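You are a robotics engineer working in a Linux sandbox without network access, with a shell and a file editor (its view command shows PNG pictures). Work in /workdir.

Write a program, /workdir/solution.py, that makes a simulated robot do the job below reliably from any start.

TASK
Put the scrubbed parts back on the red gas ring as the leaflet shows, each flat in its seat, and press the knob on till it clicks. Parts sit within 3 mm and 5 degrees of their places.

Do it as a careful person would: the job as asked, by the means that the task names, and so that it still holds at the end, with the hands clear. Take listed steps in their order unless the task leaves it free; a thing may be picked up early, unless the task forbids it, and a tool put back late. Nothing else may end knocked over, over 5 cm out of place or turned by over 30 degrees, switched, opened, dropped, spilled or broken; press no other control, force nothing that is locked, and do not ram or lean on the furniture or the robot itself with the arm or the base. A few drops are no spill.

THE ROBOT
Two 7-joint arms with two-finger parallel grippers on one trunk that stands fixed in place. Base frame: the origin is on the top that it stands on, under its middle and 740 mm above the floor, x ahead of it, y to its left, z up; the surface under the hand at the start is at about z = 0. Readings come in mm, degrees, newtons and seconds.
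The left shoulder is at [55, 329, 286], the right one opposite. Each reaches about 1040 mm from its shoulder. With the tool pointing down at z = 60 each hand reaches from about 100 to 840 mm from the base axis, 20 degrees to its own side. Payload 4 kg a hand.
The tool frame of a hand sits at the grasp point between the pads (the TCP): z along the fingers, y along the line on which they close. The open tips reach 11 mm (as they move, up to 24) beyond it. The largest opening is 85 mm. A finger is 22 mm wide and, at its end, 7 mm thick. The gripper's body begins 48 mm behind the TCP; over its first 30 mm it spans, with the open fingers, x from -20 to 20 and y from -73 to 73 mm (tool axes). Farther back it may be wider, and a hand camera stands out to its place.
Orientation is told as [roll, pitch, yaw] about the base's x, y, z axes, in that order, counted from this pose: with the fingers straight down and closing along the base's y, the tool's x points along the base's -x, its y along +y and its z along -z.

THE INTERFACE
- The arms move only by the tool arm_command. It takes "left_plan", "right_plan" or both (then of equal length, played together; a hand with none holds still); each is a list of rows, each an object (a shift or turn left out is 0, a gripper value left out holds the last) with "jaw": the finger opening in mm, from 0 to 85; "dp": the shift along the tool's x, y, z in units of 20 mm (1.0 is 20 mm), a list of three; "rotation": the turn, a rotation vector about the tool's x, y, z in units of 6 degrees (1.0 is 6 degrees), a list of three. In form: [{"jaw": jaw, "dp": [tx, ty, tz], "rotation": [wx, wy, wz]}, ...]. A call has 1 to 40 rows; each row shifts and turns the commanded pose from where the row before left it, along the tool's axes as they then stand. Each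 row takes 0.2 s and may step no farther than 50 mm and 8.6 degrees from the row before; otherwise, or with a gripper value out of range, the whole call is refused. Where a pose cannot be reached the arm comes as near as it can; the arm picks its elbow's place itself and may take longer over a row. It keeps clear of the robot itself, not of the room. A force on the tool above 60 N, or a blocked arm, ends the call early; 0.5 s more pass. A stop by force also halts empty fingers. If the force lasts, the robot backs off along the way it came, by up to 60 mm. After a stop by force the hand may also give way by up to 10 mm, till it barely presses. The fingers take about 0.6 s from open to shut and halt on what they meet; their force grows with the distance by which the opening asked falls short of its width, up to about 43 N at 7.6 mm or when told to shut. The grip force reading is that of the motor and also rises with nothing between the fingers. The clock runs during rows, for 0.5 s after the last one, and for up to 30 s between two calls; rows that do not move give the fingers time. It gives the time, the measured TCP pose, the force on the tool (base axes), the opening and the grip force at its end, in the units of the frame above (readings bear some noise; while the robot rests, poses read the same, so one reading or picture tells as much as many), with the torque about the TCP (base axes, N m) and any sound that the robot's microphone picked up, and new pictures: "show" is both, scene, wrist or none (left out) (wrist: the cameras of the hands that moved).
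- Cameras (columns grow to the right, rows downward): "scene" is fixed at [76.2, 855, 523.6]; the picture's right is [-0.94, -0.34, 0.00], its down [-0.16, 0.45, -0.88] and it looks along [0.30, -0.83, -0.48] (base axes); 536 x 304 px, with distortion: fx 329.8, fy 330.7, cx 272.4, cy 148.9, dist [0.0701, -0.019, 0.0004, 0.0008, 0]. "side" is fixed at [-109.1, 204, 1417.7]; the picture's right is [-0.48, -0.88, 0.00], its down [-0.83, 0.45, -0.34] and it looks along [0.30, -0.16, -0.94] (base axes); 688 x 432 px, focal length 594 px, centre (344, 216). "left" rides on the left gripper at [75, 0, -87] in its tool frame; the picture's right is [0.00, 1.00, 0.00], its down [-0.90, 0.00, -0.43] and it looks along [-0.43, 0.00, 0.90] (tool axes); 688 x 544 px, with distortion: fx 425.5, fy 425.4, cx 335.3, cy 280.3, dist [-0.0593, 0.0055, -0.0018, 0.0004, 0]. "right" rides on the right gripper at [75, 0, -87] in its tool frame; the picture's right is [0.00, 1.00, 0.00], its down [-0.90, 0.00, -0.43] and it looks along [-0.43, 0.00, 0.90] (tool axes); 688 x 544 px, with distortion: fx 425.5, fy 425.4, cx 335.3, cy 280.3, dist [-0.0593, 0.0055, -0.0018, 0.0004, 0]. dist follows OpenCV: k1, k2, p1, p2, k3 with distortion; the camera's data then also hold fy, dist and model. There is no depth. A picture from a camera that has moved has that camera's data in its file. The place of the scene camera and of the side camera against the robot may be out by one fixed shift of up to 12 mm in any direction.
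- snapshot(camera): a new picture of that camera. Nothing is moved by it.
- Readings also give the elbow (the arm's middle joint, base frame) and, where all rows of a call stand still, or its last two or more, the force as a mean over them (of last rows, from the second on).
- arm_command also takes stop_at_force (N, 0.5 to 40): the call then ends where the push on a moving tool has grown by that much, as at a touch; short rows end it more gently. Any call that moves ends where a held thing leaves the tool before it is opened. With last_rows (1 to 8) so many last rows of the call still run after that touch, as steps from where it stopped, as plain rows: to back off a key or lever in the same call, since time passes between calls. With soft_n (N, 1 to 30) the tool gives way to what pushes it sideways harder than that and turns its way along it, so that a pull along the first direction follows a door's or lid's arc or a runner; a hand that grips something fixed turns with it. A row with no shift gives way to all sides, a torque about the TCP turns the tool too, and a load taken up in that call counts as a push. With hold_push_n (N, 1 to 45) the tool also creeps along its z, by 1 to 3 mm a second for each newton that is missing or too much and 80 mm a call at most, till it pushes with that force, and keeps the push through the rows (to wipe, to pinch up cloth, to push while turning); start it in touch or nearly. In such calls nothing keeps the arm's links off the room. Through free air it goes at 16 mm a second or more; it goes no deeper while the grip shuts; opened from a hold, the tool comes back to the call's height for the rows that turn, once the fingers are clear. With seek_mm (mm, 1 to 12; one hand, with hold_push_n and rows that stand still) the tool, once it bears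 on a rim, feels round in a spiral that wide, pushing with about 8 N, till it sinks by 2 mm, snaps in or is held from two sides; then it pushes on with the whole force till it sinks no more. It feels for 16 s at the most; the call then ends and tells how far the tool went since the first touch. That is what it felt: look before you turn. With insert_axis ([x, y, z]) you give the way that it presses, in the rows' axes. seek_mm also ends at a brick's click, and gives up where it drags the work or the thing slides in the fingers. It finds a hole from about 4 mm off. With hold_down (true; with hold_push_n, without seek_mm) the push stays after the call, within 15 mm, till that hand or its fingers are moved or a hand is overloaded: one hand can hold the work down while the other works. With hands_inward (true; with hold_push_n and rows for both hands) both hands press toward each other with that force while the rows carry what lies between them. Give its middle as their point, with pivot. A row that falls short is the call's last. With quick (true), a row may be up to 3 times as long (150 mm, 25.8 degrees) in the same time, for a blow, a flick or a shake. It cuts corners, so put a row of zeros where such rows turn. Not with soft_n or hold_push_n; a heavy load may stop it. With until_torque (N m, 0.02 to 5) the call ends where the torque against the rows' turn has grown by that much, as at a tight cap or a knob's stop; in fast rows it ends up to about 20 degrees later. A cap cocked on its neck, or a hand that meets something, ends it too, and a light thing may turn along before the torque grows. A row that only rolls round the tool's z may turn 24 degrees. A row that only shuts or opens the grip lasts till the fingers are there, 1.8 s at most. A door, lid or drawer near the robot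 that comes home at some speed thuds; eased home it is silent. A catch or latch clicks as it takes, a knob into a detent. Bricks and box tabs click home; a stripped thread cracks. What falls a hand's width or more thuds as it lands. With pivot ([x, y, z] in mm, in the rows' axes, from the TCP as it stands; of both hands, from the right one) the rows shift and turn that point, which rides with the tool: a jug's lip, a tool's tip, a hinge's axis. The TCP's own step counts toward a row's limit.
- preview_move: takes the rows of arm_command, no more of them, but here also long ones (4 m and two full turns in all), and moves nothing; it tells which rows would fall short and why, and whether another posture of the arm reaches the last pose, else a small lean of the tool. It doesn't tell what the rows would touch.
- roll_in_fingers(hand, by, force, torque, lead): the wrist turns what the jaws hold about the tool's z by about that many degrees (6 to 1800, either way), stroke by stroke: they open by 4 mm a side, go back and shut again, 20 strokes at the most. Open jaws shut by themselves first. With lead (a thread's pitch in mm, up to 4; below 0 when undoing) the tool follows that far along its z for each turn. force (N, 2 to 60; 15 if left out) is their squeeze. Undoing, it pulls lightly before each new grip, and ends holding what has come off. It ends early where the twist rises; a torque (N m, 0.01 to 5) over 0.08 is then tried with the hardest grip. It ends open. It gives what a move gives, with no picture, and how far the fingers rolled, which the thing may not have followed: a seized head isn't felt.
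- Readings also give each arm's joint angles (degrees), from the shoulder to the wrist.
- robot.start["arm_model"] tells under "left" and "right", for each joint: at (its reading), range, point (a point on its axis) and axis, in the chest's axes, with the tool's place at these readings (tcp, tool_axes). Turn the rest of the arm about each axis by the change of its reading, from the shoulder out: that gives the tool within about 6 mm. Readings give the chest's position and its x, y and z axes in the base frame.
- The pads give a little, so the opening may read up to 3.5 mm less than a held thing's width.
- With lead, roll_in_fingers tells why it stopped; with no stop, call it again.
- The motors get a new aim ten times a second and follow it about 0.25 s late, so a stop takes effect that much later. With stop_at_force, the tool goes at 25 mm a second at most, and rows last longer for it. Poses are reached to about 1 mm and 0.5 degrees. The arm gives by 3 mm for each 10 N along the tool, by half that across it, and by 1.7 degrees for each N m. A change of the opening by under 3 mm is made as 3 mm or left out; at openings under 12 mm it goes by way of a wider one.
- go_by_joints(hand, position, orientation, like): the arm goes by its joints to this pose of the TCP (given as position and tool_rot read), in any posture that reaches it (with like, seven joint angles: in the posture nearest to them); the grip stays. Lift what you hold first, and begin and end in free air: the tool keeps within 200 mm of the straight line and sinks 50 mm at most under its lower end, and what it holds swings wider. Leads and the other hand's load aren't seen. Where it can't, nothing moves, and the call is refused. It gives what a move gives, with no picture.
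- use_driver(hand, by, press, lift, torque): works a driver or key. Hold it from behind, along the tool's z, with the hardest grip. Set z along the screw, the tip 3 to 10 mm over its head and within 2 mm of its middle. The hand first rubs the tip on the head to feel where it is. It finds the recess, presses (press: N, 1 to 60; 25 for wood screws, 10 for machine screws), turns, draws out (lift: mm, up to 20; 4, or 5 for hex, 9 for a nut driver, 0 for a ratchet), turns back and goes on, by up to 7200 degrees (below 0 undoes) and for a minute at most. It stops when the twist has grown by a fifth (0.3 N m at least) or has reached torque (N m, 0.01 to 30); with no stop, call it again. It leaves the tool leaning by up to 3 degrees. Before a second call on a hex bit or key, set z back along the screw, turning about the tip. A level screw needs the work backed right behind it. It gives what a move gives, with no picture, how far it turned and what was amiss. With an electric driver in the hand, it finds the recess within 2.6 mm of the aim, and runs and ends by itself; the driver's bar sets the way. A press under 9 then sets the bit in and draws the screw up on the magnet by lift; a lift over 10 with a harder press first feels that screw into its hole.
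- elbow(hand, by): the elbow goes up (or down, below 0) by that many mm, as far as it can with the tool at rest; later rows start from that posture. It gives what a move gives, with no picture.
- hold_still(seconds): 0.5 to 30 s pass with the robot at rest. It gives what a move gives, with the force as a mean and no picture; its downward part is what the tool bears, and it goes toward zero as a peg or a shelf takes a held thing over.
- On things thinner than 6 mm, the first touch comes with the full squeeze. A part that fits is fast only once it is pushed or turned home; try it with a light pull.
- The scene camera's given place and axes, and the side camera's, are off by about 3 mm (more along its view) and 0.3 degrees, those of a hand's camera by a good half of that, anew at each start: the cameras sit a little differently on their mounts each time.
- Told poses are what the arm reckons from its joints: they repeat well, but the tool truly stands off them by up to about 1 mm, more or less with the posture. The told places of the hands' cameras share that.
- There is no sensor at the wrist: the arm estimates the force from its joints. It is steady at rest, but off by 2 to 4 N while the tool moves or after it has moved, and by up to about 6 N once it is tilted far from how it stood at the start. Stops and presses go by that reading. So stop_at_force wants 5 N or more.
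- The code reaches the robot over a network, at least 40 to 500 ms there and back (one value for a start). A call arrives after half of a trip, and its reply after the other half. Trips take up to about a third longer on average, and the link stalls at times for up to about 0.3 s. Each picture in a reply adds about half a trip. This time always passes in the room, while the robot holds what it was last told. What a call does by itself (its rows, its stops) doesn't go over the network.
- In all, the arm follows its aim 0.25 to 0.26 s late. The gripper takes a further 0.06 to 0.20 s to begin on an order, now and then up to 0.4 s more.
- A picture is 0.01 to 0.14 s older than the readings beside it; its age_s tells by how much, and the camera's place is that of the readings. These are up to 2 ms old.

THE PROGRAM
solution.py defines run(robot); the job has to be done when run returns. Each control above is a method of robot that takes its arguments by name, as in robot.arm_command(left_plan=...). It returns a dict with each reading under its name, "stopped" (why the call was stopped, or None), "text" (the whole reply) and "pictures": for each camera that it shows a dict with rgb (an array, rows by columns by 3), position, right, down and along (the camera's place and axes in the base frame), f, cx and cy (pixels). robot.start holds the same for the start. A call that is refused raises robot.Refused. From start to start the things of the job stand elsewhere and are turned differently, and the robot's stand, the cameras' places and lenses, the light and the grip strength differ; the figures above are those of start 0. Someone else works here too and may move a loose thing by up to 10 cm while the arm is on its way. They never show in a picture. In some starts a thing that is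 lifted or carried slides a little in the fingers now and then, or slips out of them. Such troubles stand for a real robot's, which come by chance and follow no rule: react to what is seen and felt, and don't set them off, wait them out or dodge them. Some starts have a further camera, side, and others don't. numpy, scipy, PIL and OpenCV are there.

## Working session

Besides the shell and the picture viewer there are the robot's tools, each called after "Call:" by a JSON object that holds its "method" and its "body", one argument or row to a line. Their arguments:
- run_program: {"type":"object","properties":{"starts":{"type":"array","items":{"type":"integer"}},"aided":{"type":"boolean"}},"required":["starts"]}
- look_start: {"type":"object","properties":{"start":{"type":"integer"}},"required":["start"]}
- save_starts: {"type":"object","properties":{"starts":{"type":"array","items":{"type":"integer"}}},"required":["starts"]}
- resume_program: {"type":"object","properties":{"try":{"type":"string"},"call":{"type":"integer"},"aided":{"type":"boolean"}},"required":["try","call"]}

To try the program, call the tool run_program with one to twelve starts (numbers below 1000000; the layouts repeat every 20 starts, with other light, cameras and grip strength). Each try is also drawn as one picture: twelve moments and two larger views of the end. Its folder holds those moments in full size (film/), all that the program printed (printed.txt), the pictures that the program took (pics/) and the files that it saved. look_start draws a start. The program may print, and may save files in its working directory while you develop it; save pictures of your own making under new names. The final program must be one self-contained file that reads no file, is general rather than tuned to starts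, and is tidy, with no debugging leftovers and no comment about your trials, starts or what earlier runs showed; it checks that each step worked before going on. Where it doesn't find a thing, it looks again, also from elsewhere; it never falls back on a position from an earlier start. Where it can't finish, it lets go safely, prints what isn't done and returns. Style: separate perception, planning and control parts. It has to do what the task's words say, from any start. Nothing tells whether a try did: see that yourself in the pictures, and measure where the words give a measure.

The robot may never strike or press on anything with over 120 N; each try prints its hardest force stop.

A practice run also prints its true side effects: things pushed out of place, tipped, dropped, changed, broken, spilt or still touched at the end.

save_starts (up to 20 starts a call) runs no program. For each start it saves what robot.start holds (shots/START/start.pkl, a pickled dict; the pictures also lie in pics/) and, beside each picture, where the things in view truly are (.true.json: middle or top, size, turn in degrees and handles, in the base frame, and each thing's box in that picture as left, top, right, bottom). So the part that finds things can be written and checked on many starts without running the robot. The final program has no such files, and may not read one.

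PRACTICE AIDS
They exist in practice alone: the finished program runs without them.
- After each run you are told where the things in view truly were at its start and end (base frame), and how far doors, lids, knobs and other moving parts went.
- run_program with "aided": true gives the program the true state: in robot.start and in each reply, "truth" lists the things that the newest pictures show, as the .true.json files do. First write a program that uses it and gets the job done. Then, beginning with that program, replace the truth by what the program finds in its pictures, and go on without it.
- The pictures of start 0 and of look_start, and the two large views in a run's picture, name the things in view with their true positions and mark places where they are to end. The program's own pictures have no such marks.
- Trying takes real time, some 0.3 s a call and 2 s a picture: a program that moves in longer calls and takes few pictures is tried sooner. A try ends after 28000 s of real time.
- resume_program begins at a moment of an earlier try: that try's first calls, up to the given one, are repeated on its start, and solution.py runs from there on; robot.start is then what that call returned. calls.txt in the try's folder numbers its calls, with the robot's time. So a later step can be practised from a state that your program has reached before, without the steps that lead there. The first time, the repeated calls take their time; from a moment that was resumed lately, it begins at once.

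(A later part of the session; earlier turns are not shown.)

View /workdir/dev/m_end022.png

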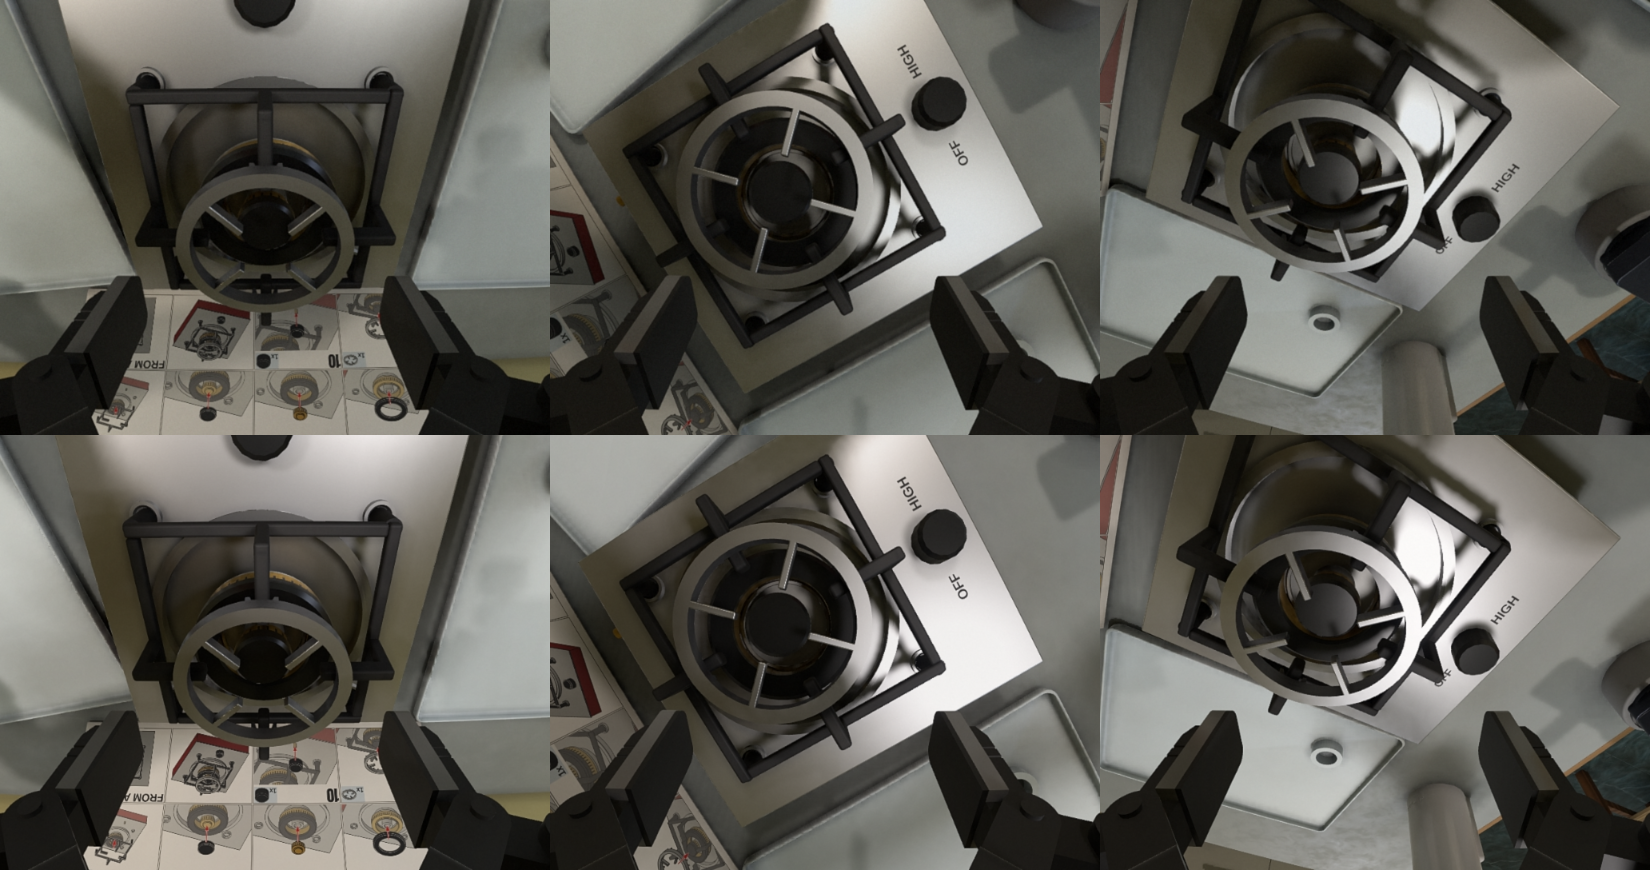

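Call:
{"method": "run_program", "body": {
  "starts": [120,121,122,123,124,125,126,127,128,129],
  "aided": false
}}

```text
start 120: the program ran to its end; ended at 525 s after 226 calls; force stops 0; side effects: none; picture: runs/023_start120/film.png
truly, at the start (base frame, mm): gas ring middle [366.0, 14.0, 40.0], turned -85.0 degrees; drip dish middle [434.0, 295.0, 11.0], turned -85.0 degrees; burner base middle [258.0, 254.0, 22.0], turned -85.0 degrees; large crown middle [270.0, -284.0, 13.0], turned -76.0 degrees; cover ring middle [300.0, -405.0, 9.0], turned -76.0 degrees; small crown middle [470.0, 422.0, 17.0], turned -85.0 degrees; burner cap middle [405.0, 416.0, 9.0], turned -85.0 degrees; pan support middle [458.0, -305.0, 42.0], turned -76.0 degrees; pot trivet middle [263.0, 373.0, 12.0], turned -85.0 degrees; control knob middle [348.0, 411.0, 14.0], turned -85.0 degrees; gas ring leaflet middle [649.0, -14.0, 133.0], turned -90.0 degrees; burner tray middle [353.0, 323.0, 9.0], turned -85.0 degrees; trivet tray middle [388.0, -322.0, 7.0], turned -76.0 degrees
truly, at the end (base frame, mm): gas ring middle [366.0, 14.0, 40.0], turned -85.0 degrees; drip dish middle [380.0, 14.0, 69.0], turned -85.0 degrees; burner base middle [379.0, 15.0, 84.0], turned -84.0 degrees; large crown middle [380.0, 16.0, 94.0], turned -84.0 degrees; cover ring middle [380.0, 16.0, 104.0], turned -84.0 degrees; small crown middle [380.0, 15.0, 105.0], turned -85.0 degrees; burner cap middle [380.0, 15.0, 118.0], turned -85.0 degrees; pan support middle [380.0, 16.0, 100.0], turned -85.0 degrees; pot trivet middle [380.0, 16.0, 140.0], turned 5.0 degrees; control knob middle [250.0, 4.0, 72.0], turned -85.0 degrees; orange cloth middle [363.0,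 -570.0, 26.0], its own corners [[437.0, -607.0, 3.0], [354.0, -523.0, 3.0], [266.0, -515.0, 3.0], [362.0, -694.0, 3.0]], 28% lying open; burner tray middle [353.0, 323.0, 9.0], turned -85.0 degrees; trivet tray middle [388.0, -322.0, 7.0], turned -76.0 degrees; soap box middle [230.0, -740.0, 17.0], turned -86.0 degrees; steel wool box middle [140.0, -740.0, 20.0], turned -93.0 degrees; polish tin middle [50.0, -750.0, 16.0], turned -90.0 degrees
Setback: stopped in row 9 (right hand): the held thing left the tool; the commanded pose is now the measured one
Setback: the pot trivet won't go into its seat
All parts are seated and the knob has clicked on.

start 121: the program ran to its end; ended at 388 s after 162 calls; force stops 0; side effects: none; picture: runs/023_start121/film.png
truly, at the start (base frame, mm): gas ring middle [377.0, 15.0, 40.0], turned -92.0 degrees; drip dish middle [423.0, 292.0, 11.0], turned -88.0 degrees; burner base middle [246.0, 262.0, 22.0], turned -88.0 degrees; large crown middle [240.0, -281.0, 13.0], turned -81.0 degrees; cover ring middle [259.0, -405.0, 9.0], turned -81.0 degrees; small crown middle [467.0, 416.0, 17.0], turned -88.0 degrees; burner cap middle [402.0, 414.0, 9.0], turned -88.0 degrees; pan support middle [425.0, -318.0, 42.0], turned -81.0 degrees; pot trivet middle [257.0, 380.0, 12.0], turned -88.0 degrees; control knob middle [345.0, 413.0, 14.0], turned -88.0 degrees; gas ring leaflet middle [649.0, -14.0, 133.0], turned -90.0 degrees; burner tray middle [344.0, 325.0, 9.0], turned -88.0 degrees; trivet tray middle [354.0, -329.0, 7.0], turned -81.0 degrees
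truly, at the end (base frame, mm): gas ring middle [377.0, 15.0, 40.0], turned -92.0 degrees; drip dish middle [391.0, 14.0, 69.0], turned -92.0 degrees; burner base middle [391.0, 13.0, 84.0], turned -92.0 degrees; large crown middle [391.0, 14.0, 94.0], turned -90.0 degrees; cover ring middle [392.0, 14.0, 104.0], turned -92.0 degrees; small crown middle [392.0, 14.0, 105.0], turned -92.0 degrees; burner cap middle [391.0, 14.0, 118.0], turned -88.0 degrees; pan support middle [391.0, 15.0, 100.0], turned -92.0 degrees; pot trivet middle [391.0, 14.0, 140.0], turned -91.0 degrees; control knob middle [261.0, 18.0, 72.0], turned -92.0 degrees; orange cloth middle [363.0, -570.0, 26.0], its own corners [[437.0, -607.0, 3.0], [354.0, -523.0, 3.0], [266.0, -515.0, 3.0], [362.0, -694.0, 3.0]], 28% lying open; trivet tray middle [354.0, -329.0, 7.0], turned -81.0 degrees; burner tray middle [344.0, 325.0, 9.0], turned -88.0 degrees; soap box middle [230.0, -740.0, 17.0], turned -86.0 degrees; steel wool box middle [140.0, -740.0, 20.0], turned -93.0 degrees; polish tin middle [50.0, -750.0, 16.0], turned -90.0 degrees
All parts are seated and the knob has clicked on.

start 122: the program ran to its end; ended at 402 s after 160 calls; force stops 0; side effects: none; picture: runs/023_start122/film.png
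truly, at the start (base frame, mm): gas ring middle [384.0, 108.0, 40.0], turned -89.0 degrees; drip dish middle [419.0, 378.0, 11.0], turned -94.0 degrees; burner base middle [240.0, 364.0, 22.0], turned -94.0 degrees; large crown middle [236.0, -186.0, 13.0], turned -76.0 degrees; cover ring middle [267.0, -307.0, 9.0], turned -76.0 degrees; small crown middle [474.0, 498.0, 17.0], turned -94.0 degrees; burner cap middle [409.0, 502.0, 9.0], turned -94.0 degrees; pan support middle [423.0, -205.0, 42.0], turned -76.0 degrees; pot trivet middle [262.0, 481.0, 12.0], turned -94.0 degrees; control knob middle [352.0, 505.0, 14.0], turned -94.0 degrees; gas ring leaflet middle [649.0, 86.0, 133.0], turned -90.0 degrees; trivet tray middle [354.0, -223.0, 7.0], turned -76.0 degrees; burner tray middle [343.0, 418.0, 9.0], turned -94.0 degrees
truly, at the end (base frame, mm): gas ring middle [384.0, 108.0, 40.0], turned -89.0 degrees; drip dish middle [398.0, 108.0, 69.0], turned -89.0 degrees; burner base middle [397.0, 108.0, 84.0], turned -89.0 degrees; large crown middle [398.0, 108.0, 94.0], turned -88.0 degrees; cover ring middle [398.0, 108.0, 104.0], turned -90.0 degrees; small crown middle [398.0, 107.0, 105.0], turned -89.0 degrees; burner cap middle [398.0, 108.0, 118.0], turned -89.0 degrees; pan support middle [398.0, 108.0, 100.0], turned -89.0 degrees; pot trivet middle [398.0, 108.0, 140.0], turned -88.0 degrees; control knob middle [268.0, 105.0, 72.0], turned -89.0 degrees; orange cloth middle [363.0, -470.0, 26.0], its own corners [[437.0, -507.0, 3.0], [354.0, -423.0, 3.0], [266.0, -415.0, 3.0], [362.0, -594.0, 3.0]], 28% lying open; burner tray middle [343.0, 418.0, 9.0], turned -94.0 degrees; soap box middle [230.0, -640.0, 17.0], turned -86.0 degrees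; steel wool box middle [140.0, -640.0, 20.0], turned -93.0 degrees; trivet tray middle [354.0, -223.0, 7.0], turned -76.0 degrees; polish tin middle [50.0, -650.0, 16.0], turned -90.0 degrees
All parts are seated and the knob has clicked on.

start 123: the program ran to its end; ended at 464 s after 184 calls; force stops 0; side effects: none; picture: runs/023_start123/film.png
truly, at the start (base frame, mm): gas ring middle [345.0, 21.0, 40.0], turned -91.0 degrees; drip dish middle [430.0, 280.0, 11.0], turned -88.0 degrees; burner base middle [252.0, 250.0, 22.0], turned -88.0 degrees; large crown middle [248.0, -261.0, 13.0], turned -79.0 degrees; cover ring middle [272.0, -383.0, 9.0], turned -79.0 degrees; small crown middle [473.0, 405.0, 17.0], turned -88.0 degrees; burner cap middle [408.0, 403.0, 9.0], turned -88.0 degrees; pan support middle [434.0, -290.0, 42.0], turned -79.0 degrees; pot trivet middle [264.0, 368.0, 12.0], turned -88.0 degrees; control knob middle [351.0, 401.0, 14.0], turned -88.0 degrees; gas ring leaflet middle [649.0, -14.0, 133.0], turned -90.0 degrees; burner tray middle [351.0, 313.0, 9.0], turned -88.0 degrees; trivet tray middle [363.0, -304.0, 7.0], turned -79.0 degrees
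truly, at the end (base frame, mm): gas ring middle [345.0, 21.0, 40.0], turned -91.0 degrees; drip dish middle [358.0, 21.0, 69.0], turned -91.0 degrees; burner base middle [359.0, 21.0, 84.0], turned -91.0 degrees; large crown middle [359.0, 21.0, 94.0], turned -91.0 degrees; cover ring middle [360.0, 22.0, 104.0], turned -91.0 degrees; small crown middle [359.0, 21.0, 105.0], turned -91.0 degrees; burner cap middle [359.0, 21.0, 118.0], turned -87.0 degrees; pan support middle [360.0, 21.0, 100.0], turned -91.0 degrees; pot trivet middle [360.0, 20.0, 140.0], turned -91.0 degrees; control knob middle [229.0, 23.0, 72.0], turned -92.0 degrees; orange cloth middle [363.0, -570.0, 26.0], its own corners [[437.0, -607.0, 3.0], [354.0, -523.0, 3.0], [266.0, -515.0, 3.0], [362.0, -694.0, 3.0]], 28% lying open; burner tray middle [356.0, 307.0, 9.0], turned -90.0 degrees; trivet tray middle [363.0, -304.0, 7.0], turned -79.0 degrees; soap box middle [230.0, -740.0, 17.0], turned -86.0 degrees; steel wool box middle [140.0, -740.0, 20.0], turned -93.0 degrees; polish tin middle [50.0, -750.0, 16.0], turned -90.0 degrees
Setback: the drip dish isn't where it was
Setback: stopped in row 3 (left hand): the held thing left the tool; the commanded pose is now the measured one
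Setback: the pot trivet isn't where it was
Setback: the control knob isn't where it was
All parts are seated and the knob has clicked on.

start 124: the program ran to its end; ended at 393 s after 162 calls; force stops 0; side effects: none; picture: runs/023_start124/film.png
truly, at the start (base frame, mm): gas ring middle [362.0, 25.0, 40.0], turned -92.0 degrees; drip dish middle [448.0, 275.0, 11.0], turned -90.0 degrees; burner base middle [270.0, 250.0, 22.0], turned -90.0 degrees; large crown middle [245.0, -229.0, 13.0], turned -88.0 degrees; cover ring middle [249.0, -354.0, 9.0], turned -88.0 degrees; small crown middle [495.0, 398.0, 17.0], turned -90.0 degrees; burner cap middle [430.0, 398.0, 9.0], turned -90.0 degrees; pan support middle [424.0, -287.0, 42.0], turned -88.0 degrees; pot trivet middle [285.0, 368.0, 12.0], turned -90.0 degrees; control knob middle [373.0, 398.0, 14.0], turned -90.0 degrees; gas ring leaflet middle [649.0, -14.0, 133.0], turned -90.0 degrees; burner tray middle [370.0, 310.0, 9.0], turned -90.0 degrees; trivet tray middle [352.0, -290.0, 7.0], turned -88.0 degrees
truly, at the end (base frame, mm): gas ring middle [362.0, 25.0, 40.0], turned -92.0 degrees; drip dish middle [375.0, 24.0, 69.0], turned -91.0 degrees; burner base middle [376.0, 24.0, 84.0], turned -92.0 degrees; large crown middle [376.0, 25.0, 94.0], turned -91.0 degrees; cover ring middle [377.0, 25.0, 104.0], turned -93.0 degrees; small crown middle [376.0, 24.0, 105.0], turned -92.0 degrees; burner cap middle [376.0, 24.0, 118.0], turned -91.0 degrees; pan support middle [375.0, 25.0, 100.0], turned -92.0 degrees; pot trivet middle [376.0, 25.0, 140.0], turned -91.0 degrees; control knob middle [246.0, 29.0, 72.0], turned -92.0 degrees; orange cloth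 middle [363.0, -570.0, 26.0], its own corners [[437.0, -607.0, 3.0], [354.0, -523.0, 3.0], [266.0, -515.0, 3.0], [362.0, -694.0, 3.0]], 28% lying open; burner tray middle [370.0, 310.0, 9.0], turned -90.0 degrees; trivet tray middle [352.0, -290.0, 7.0], turned -88.0 degrees; soap box middle [230.0, -740.0, 17.0], turned -86.0 degrees; steel wool box middle [140.0, -740.0, 20.0], turned -93.0 degrees; polish tin middle [50.0, -750.0, 16.0], turned -90.0 degrees
All parts are seated and the knob has clicked on.

start 125: the program ran to its end; ended at 441 s after 184 calls; force stops 0; side effects: none; picture: runs/023_start125/film.png
truly, at the start (base frame, mm): gas ring middle [372.0, 12.0, 40.0], turned -91.0 degrees; drip dish middle [438.0, 297.0, 11.0], turned -86.0 degrees; burner base middle [262.0, 259.0, 22.0], turned -86.0 degrees; large crown middle [242.0, -256.0, 13.0], turned -82.0 degrees; cover ring middle [259.0, -379.0, 9.0], turned -82.0 degrees; small crown middle [477.0, 423.0, 17.0], turned -86.0 degrees; burner cap middle [412.0, 418.0, 9.0], turned -86.0 degrees; pan support middle [426.0, -297.0, 42.0], turned -82.0 degrees; pot trivet middle [269.0, 378.0, 12.0], turned -86.0 degrees; control knob middle [355.0, 414.0, 14.0], turned -86.0 degrees; burner tray middle [358.0, 326.0, 9.0], turned -86.0 degrees; gas ring leaflet middle [649.0, -14.0, 133.0], turned -90.0 degrees
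truly, at the end (base frame, mm): gas ring middle [372.0, 12.0, 40.0], turned -91.0 degrees; drip dish middle [386.0, 11.0, 69.0], turned -91.0 degrees; burner base middle [386.0, 12.0, 84.0], turned -91.0 degrees; large crown middle [386.0, 12.0, 94.0], turned -90.0 degrees; cover ring middle [387.0, 13.0, 104.0], turned -92.0 degrees; small crown middle [387.0, 13.0, 105.0], turned -91.0 degrees; burner cap middle [386.0, 12.0, 118.0], turned -86.0 degrees; pan support middle [386.0, 11.0, 100.0], turned -91.0 degrees; pot trivet middle [386.0, 11.0, 140.0], turned -91.0 degrees; control knob middle [256.0, 14.0, 72.0], turned -91.0 degrees; orange cloth middle [363.0, -570.0, 26.0], its own corners [[437.0, -607.0, 3.0], [354.0, -523.0, 3.0], [266.0, -515.0, 3.0], [362.0, -694.0, 3.0]], 28% lying open; burner tray middle [358.0, 326.0, 9.0], turned -86.0 degrees; trivet tray middle [355.0, -306.0, 7.0], turned -82.0 degrees; soap box middle [230.0, -740.0, 17.0], turned -86.0 degrees; steel wool box middle [140.0, -740.0, 20.0], turned -93.0 degrees
Setback: stopped in row 3 (left hand): the held thing left the tool; the commanded pose is now the measured one
All parts are seated and the knob has clicked on.

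start 126: the program ran to its end; ended at 412 s after 162 calls; force stops 0; side effects: none; picture: runs/023_start126/film.png
truly, at the start (base frame, mm): gas ring middle [360.0, 9.0, 40.0], turned -88.0 degrees; drip dish middle [422.0, 283.0, 11.0], turned -91.0 degrees; burner base middle [243.0, 262.0, 22.0], turned -91.0 degrees; large crown middle [265.0, -290.0, 13.0], turned -81.0 degrees; cover ring middle [285.0, -413.0, 9.0], turned -81.0 degrees; small crown middle [471.0, 405.0, 17.0], turned -91.0 degrees; burner cap middle [406.0, 407.0, 9.0], turned -91.0 degrees; pan support middle [450.0, -325.0, 42.0], turned -81.0 degrees; pot trivet middle [261.0, 380.0, 12.0], turned -91.0 degrees; control knob middle [349.0, 408.0, 14.0], turned -91.0 degrees; gas ring leaflet middle [649.0, -14.0, 133.0], turned -90.0 degrees; burner tray middle [344.0, 320.0, 9.0], turned -91.0 degrees; trivet tray middle [379.0, -337.0, 7.0], turned -81.0 degrees
truly, at the end (base frame, mm): gas ring middle [360.0, 9.0, 40.0], turned -88.0 degrees; drip dish middle [374.0, 10.0, 69.0], turned -88.0 degrees; burner base middle [374.0, 10.0, 84.0], turned -88.0 degrees; large crown middle [374.0, 10.0, 94.0], turned -89.0 degrees; cover ring middle [374.0, 11.0, 104.0], turned -87.0 degrees; small crown middle [374.0, 10.0, 105.0], turned -88.0 degrees; burner cap middle [374.0, 10.0, 118.0], turned -87.0 degrees; pan support middle [373.0, 10.0, 100.0], turned -88.0 degrees; pot trivet middle [374.0, 10.0, 140.0], turned -87.0 degrees; control knob middle [244.0, 5.0, 72.0], turned -88.0 degrees; orange cloth middle [363.0, -570.0, 26.0], its own corners [[437.0, -607.0, 3.0], [354.0, -523.0, 3.0], [266.0, -515.0, 3.0], [362.0, -694.0, 3.0]], 28% lying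 open; trivet tray middle [379.0, -337.0, 7.0], turned -81.0 degrees; burner tray middle [344.0, 320.0, 9.0], turned -91.0 degrees; soap box middle [230.0, -740.0, 17.0], turned -86.0 degrees; steel wool box middle [140.0, -740.0, 20.0], turned -93.0 degrees; polish tin middle [50.0, -750.0, 16.0], turned -90.0 degrees
All parts are seated and the knob has clicked on.

start 127: the program ran to its end; ended at 516 s after 188 calls; force stops 0; side effects: none; picture: runs/023_start127/film.png
truly, at the start (base frame, mm): gas ring middle [373.0, 116.0, 40.0], turned -93.0 degrees; drip dish middle [430.0, 372.0, 11.0], turned -90.0 degrees; burner base middle [252.0, 345.0, 22.0], turned -90.0 degrees; large crown middle [256.0, -180.0, 13.0], turned -76.0 degrees; cover ring middle [287.0, -301.0, 9.0], turned -76.0 degrees; small crown middle [476.0, 495.0, 17.0], turned -90.0 degrees; burner cap middle [411.0, 495.0, 9.0], turned -90.0 degrees; pan support middle [443.0, -199.0, 42.0], turned -76.0 degrees; pot trivet middle [266.0, 464.0, 12.0], turned -90.0 degrees; control knob middle [354.0, 494.0, 14.0], turned -90.0 degrees; burner tray middle [352.0, 406.0, 9.0], turned -90.0 degrees; gas ring leaflet middle [649.0, 86.0, 133.0], turned -90.0 degrees; trivet tray middle [374.0, -217.0, 7.0], turned -76.0 degrees
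truly, at the end (base frame, mm): gas ring middle [373.0, 116.0, 40.0], turned -93.0 degrees; drip dish middle [388.0, 116.0, 69.0], turned -92.0 degrees; burner base middle [387.0, 115.0, 84.0], turned -93.0 degrees; large crown middle [388.0, 115.0, 94.0], turned -92.0 degrees; cover ring middle [388.0, 115.0, 104.0], turned -92.0 degrees; small crown middle [388.0, 115.0, 105.0], turned -96.0 degrees; burner cap middle [388.0, 115.0, 118.0], turned -92.0 degrees; pan support middle [387.0, 116.0, 100.0], turned -92.0 degrees; pot trivet middle [388.0, 115.0, 140.0], turned -92.0 degrees; control knob middle [257.0, 122.0, 72.0], turned -95.0 degrees; orange cloth middle [363.0, -471.0, 25.0], its own corners [[437.0, -507.0, 3.0], [356.0, -424.0, 3.0], [266.0, -415.0, 3.0], [362.0, -594.0, 3.0]], 28% lying open; burner tray middle [352.0, 406.0, 9.0], turned -90.0 degrees; soap box middle [230.0, -640.0, 17.0], turned -86.0 degrees; steel wool box middle [140.0, -640.0, 20.0], turned -93.0 degrees; trivet tray middle [373.0, -212.0, 7.0], turned -77.0 degrees; polish tin middle [50.0, -650.0, 16.0], turned -90.0 degrees
Setback: the pan support can't be seated as it is held
All parts are seated and the knob has clicked on.

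start 128: the program ran to its end; ended at 415 s after 162 calls; force stops 0; side effects: none; picture: runs/023_start128/film.png
truly, at the start (base frame, mm): gas ring middle [368.0, 9.0, 40.0], turned -87.0 degrees; drip dish middle [425.0, 272.0, 11.0], turned -94.0 degrees; burner base middle [246.0, 259.0, 22.0], turned -94.0 degrees; large crown middle [254.0, -273.0, 13.0], turned -80.0 degrees; cover ring middle [275.0, -397.0, 9.0], turned -80.0 degrees; small crown middle [480.0, 392.0, 17.0], turned -94.0 degrees; burner cap middle [415.0, 396.0, 9.0], turned -94.0 degrees; pan support middle [439.0, -307.0, 42.0], turned -80.0 degrees; pot trivet middle [269.0, 376.0, 12.0], turned -94.0 degrees; control knob middle [359.0, 400.0, 14.0], turned -94.0 degrees; burner tray middle [350.0, 312.0, 9.0], turned -94.0 degrees; gas ring leaflet middle [649.0, -14.0, 133.0], turned -90.0 degrees; trivet tray middle [368.0, -319.0, 7.0], turned -80.0 degrees
truly, at the end (base frame, mm): gas ring middle [368.0, 9.0, 40.0], turned -87.0 degrees; drip dish middle [381.0, 9.0, 69.0], turned -87.0 degrees; burner base middle [382.0, 9.0, 84.0], turned -87.0 degrees; large crown middle [383.0, 9.0, 94.0], turned -85.0 degrees; cover ring middle [383.0, 9.0, 104.0], turned -87.0 degrees; small crown middle [382.0, 9.0, 105.0], turned -87.0 degrees; burner cap middle [382.0, 9.0, 118.0], turned -87.0 degrees; pan support middle [382.0, 10.0, 100.0], turned -87.0 degrees; pot trivet middle [382.0, 10.0, 140.0], turned -87.0 degrees; control knob middle [252.0, 3.0, 72.0], turned -87.0 degrees; orange cloth middle [363.0, -570.0, 26.0], its own corners [[437.0, -607.0, 3.0], [354.0, -523.0, 3.0], [266.0, -515.0, 3.0], [362.0, -694.0, 3.0]], 28% lying open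; trivet tray middle [368.0, -319.0, 7.0], turned -80.0 degrees; burner tray middle [349.0, 314.0, 9.0], turned -94.0 degrees; soap box middle [230.0, -740.0, 17.0], turned -86.0 degrees; steel wool box middle [140.0, -740.0, 20.0], turned -93.0 degrees
All parts are seated and the knob has clicked on.

start 129: the program ran to its end; ended at 377 s after 164 calls; force stops 0; side effects: none; picture: runs/023_start129/film.png
truly, at the start (base frame, mm): gas ring middle [354.0, 1.0, 40.0], turned -90.0 degrees; drip dish middle [439.0, 284.0, 11.0], turned -92.0 degrees; burner base middle [261.0, 265.0, 22.0], turned -92.0 degrees; large crown middle [247.0, -284.0, 13.0], turned -78.0 degrees; cover ring middle [274.0, -406.0, 9.0], turned -78.0 degrees; small crown middle [490.0, 405.0, 17.0], turned -92.0 degrees; burner cap middle [425.0, 408.0, 9.0], turned -92.0 degrees; pan support middle [434.0, -310.0, 42.0], turned -78.0 degrees; pot trivet middle [279.0, 382.0, 12.0], turned -92.0 degrees; control knob middle [368.0, 409.0, 14.0], turned -92.0 degrees; gas ring leaflet middle [649.0, -14.0, 133.0], turned -90.0 degrees; burner tray middle [362.0, 321.0, 9.0], turned -92.0 degrees; trivet tray middle [364.0, -325.0, 7.0], turned -78.0 degrees
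truly, at the end (base frame, mm): gas ring middle [354.0, 1.0, 40.0], turned -90.0 degrees; drip dish middle [369.0, 2.0, 69.0], turned -90.0 degrees; burner base middle [368.0, 0.0, 84.0], turned -90.0 degrees; large crown middle [369.0, 1.0, 94.0], turned -86.0 degrees; cover ring middle [368.0, 1.0, 104.0], turned -89.0 degrees; small crown middle [368.0, 1.0, 105.0], turned -89.0 degrees; burner cap middle [369.0, 1.0, 118.0], turned -91.0 degrees; pan support middle [368.0, 0.0, 100.0], turned -90.0 degrees; pot trivet middle [368.0, 1.0, 140.0], turned -90.0 degrees; control knob middle [238.0, 1.0, 72.0], turned -90.0 degrees; orange cloth middle [363.0, -570.0, 26.0], its own corners [[437.0, -607.0, 3.0], [354.0, -523.0, 3.0], [266.0, -515.0, 3.0], [362.0, -694.0, 3.0]], 28% lying open; trivet tray middle [364.0, -325.0, 7.0], turned -78.0 degrees; burner tray middle [362.0, 321.0, 9.0], turned -92.0 degrees; soap box middle [230.0, -740.0, 17.0], turned -86.0 degrees; steel wool box middle [140.0, -740.0, 20.0], turned -93.0 degrees; polish tin middle [50.0, -750.0, 16.0], turned -90.0 degrees
Setback: the burner cap isn't where it was
All parts are seated and the knob has clicked on.
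```

```bash
cd /workdir/runs; for r in 023_start123 023_start127 023_start120 022_start137; do echo == $r; ls $r/pics/*.png | xargs -n1 basename | tr '\n' ' ' | sed 's/.png//g; s/_left/L/g; s/_right/R/g'; echo; done; cat 023_start123/pics/$(ls 023_start123/pics | grep json | sed -n 30p) | head -c 900
```

```text
== 023_start123
000L 000R 000_scene 000_side 009R 011R 014R 016R 019R 021R 024R 026R 030L 033L 035L 038L 040L 043L 045L 049L 050L 052L 053L 057L 059L 060L 063L 067L 068L 069L 073L 074L 076L 078L 082L 085R 086R 089R 091R 092R 095R 098R 099R 101R 104R 105R 107R 109R 112R 115L 116L 119L 120L 122L 124L 127L 128L 130L 133L 136L 139L 141L 143L 146L 148L 149L 150L 153L 155L 156L 158L 161L 164R 165R 168R 169R 171R 172R 174R 177R 180L 181L 182L 185L 186L 188L 190L 193L 194L 195L 196L 200L 201L 202L 204L 207L 213L 215L 217L 219L 
== 023_start127
000L 000R 000_scene 000_side 009R 011R 014R 016R 019R 021R 024R 026R 030L 033L 035L 038L 040L 043L 045L 046L 048L 052L 053L 055L 058L 062L 063L 065L 068L 070L 071L 074L 077L 080R 081R 085R 086R 087R 090R 093R 094R 096R 099R 100R 102R 104R 107R 110L 111L 115L 116L 117L 119L 123L 124L 125L 129L 130L 131L 133L 137L 139R 140R 144R 145R 146R 149R 150R 151R 157R 160R 162R 164R 167R 169R 171R 172R 173R 177R 178R 179R 180R 183R 186R 188L 189L 192L 194L 195L 197L 200L 201L 202L 206L 207L 208L 210L 214L 219L 221L 223L 225L 
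== 023_start120
000L 000R 000_scene 000_side 009R 011R 014R 016R 019R 021R 024R 026R 030L 033L 035L 038L 040L 043L 045L 049L 050L 054L 056L 057L 060L 064L 065L 067L 070L 072L 073L 076L 079L 082R 083R 086R 088R 089R 092R 095R 096R 098R 101R 102R 104R 106R 109R 114L 115L 119L 120L 121L 124L 127L 128L 129L 133L 134L 135L 137L 141L 143R 144R 148R 151R 153R 155R 158R 160R 162R 164R 165R 168R 169R 171R 172R 174R 177R 180L 181L 184L 185L 187L 189L 191L 193L 195L 197L 200L 202L 204L 206L 208L 210L 213L 214L 220L 222L 224L 227L 228L 229L 232L 233L 234L 237L 240L 241L 242L 245L 246L 247L 250L 253L 258L 260L 262L 265L 
== 022_start137
000L 000R 000_scene 000_side 009R 011R 014R 016R 019R 021R 024R 026R 030L 033L 035L 038L 040L 043L 045L 049L 050L 054L 056L 057L 060L 064L 065L 067L 070L 071L 073L 075L 079L 082R 083R 087R 088R 089R 092R 095R 096R 098R 102R 106R 108R 110R 113R 115R 117R 118R 120R 124R 125R 131R 133R 136R 138R 139R 140R 144R 145R 146R 148R 152R 154L 155L 158L 160L 161L 163L 166L 167L 169L 172L 173L 174L 176L 180L 182R 183R 186R 188R 189R 190R 193R 196R 198L 199L 203L 204L 205L 207L 209L 211L 213L 216L 218L 220L 222L 224L 226L 228L 232L 233L 238L 240L 243L 245L 246L 247L 250L 251L 252L 255L 258L 259L 260L 263L 264L 265L 268L 271L 276L 278L 280L 283L 
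{"position": [204.7, 231.6, 176.0], "right": [-0.3637, 0.9315, -0.0038], "down": [0.8971, 0.3514, 0.268], "along": [0.251, 0.0941, -0.9634], "f": 425.5, "cx": 335.3, "cy": 280.3, "fy": 425.4, "dist": [-0.0593, 0.0055, -0.0018, 0.0004, 0], "model": "radial", "age_s": 0.038}
```

View /workdir/runs/023_start127/film.png

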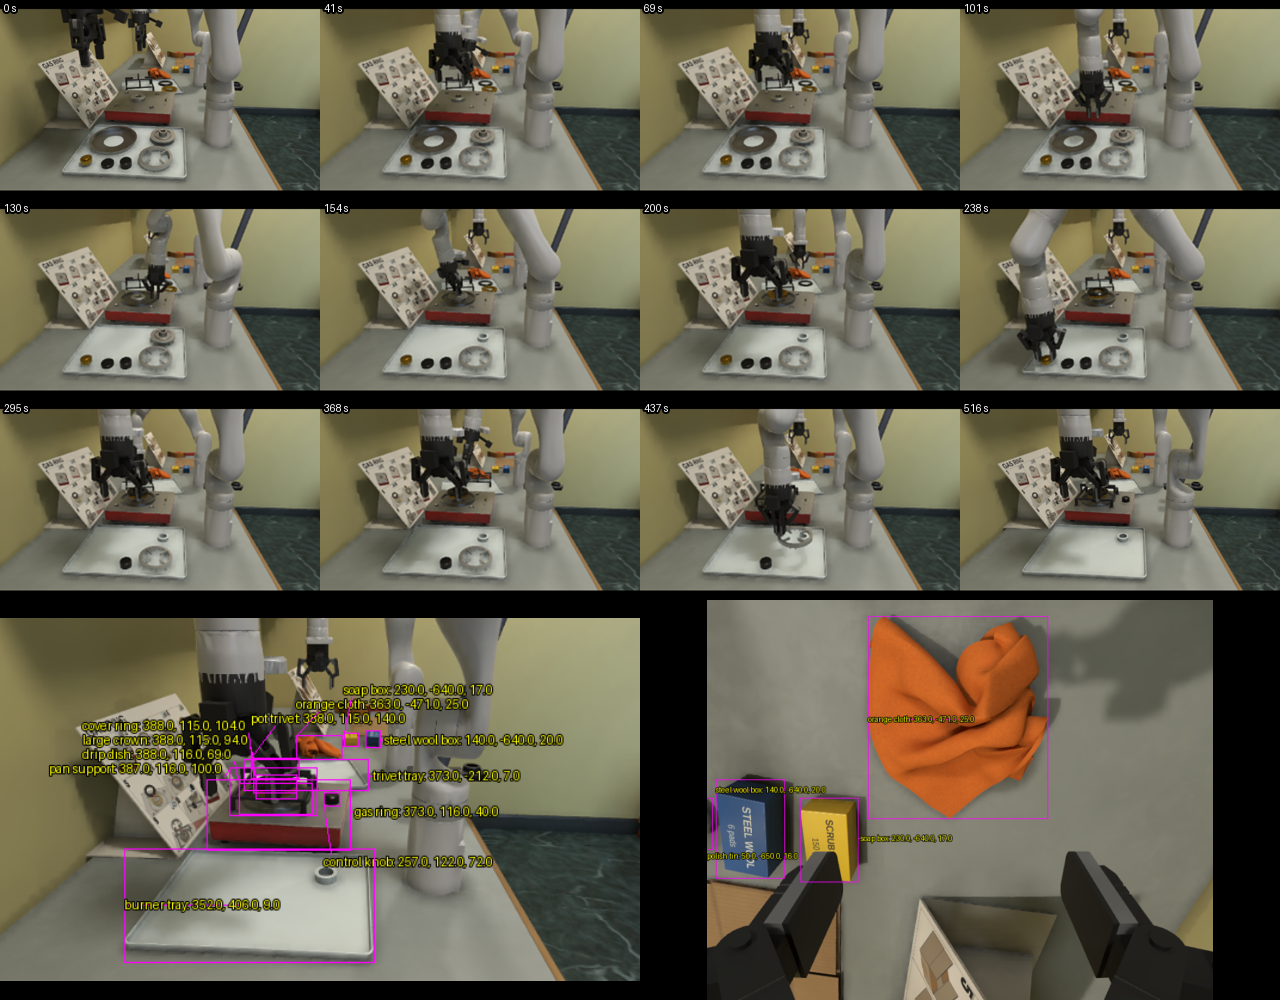

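```bash
cd /workdir/runs; python3 - <<'E'
import cv2,glob,numpy as np
def mont(r,nums,out,cols=4,w=412):
    ims=[]
    for n in nums:
        f=glob.glob(f'/workdir/runs/{r}/pics/{n:03d}_*.png')[0]
        im=cv2.resize(cv2.imread(f),(w,int(w*544/688)),interpolation=cv2.INTER_AREA)
        cv2.putText(im,f.split('/')[-1][:-4],(5,20),0,0.6,(0,255,255),2); ims.append(im)
    while len(ims)%cols: ims.append(ims[0]*0)
    cv2.imwrite(out,np.vstack([np.hstack(ims[i:i+cols]) for i in range(0,len(ims),cols)]))
mont('023_start127',[139,140,144,145,146,149,150,151,157,160,162,164,167,169,171,172],'/workdir/dev/m_127.png')
mont('023_start123',[43,45,49,50,52,53,57,59,60,63,67,68],'/workdir/dev/m_123.png')
mont('023_start120',[180,181,184,185,187,189,191,193,210,213,214,220,227,228,229,232],'/workdir/dev/m_120.png')
E
```

```text
(no output)
```

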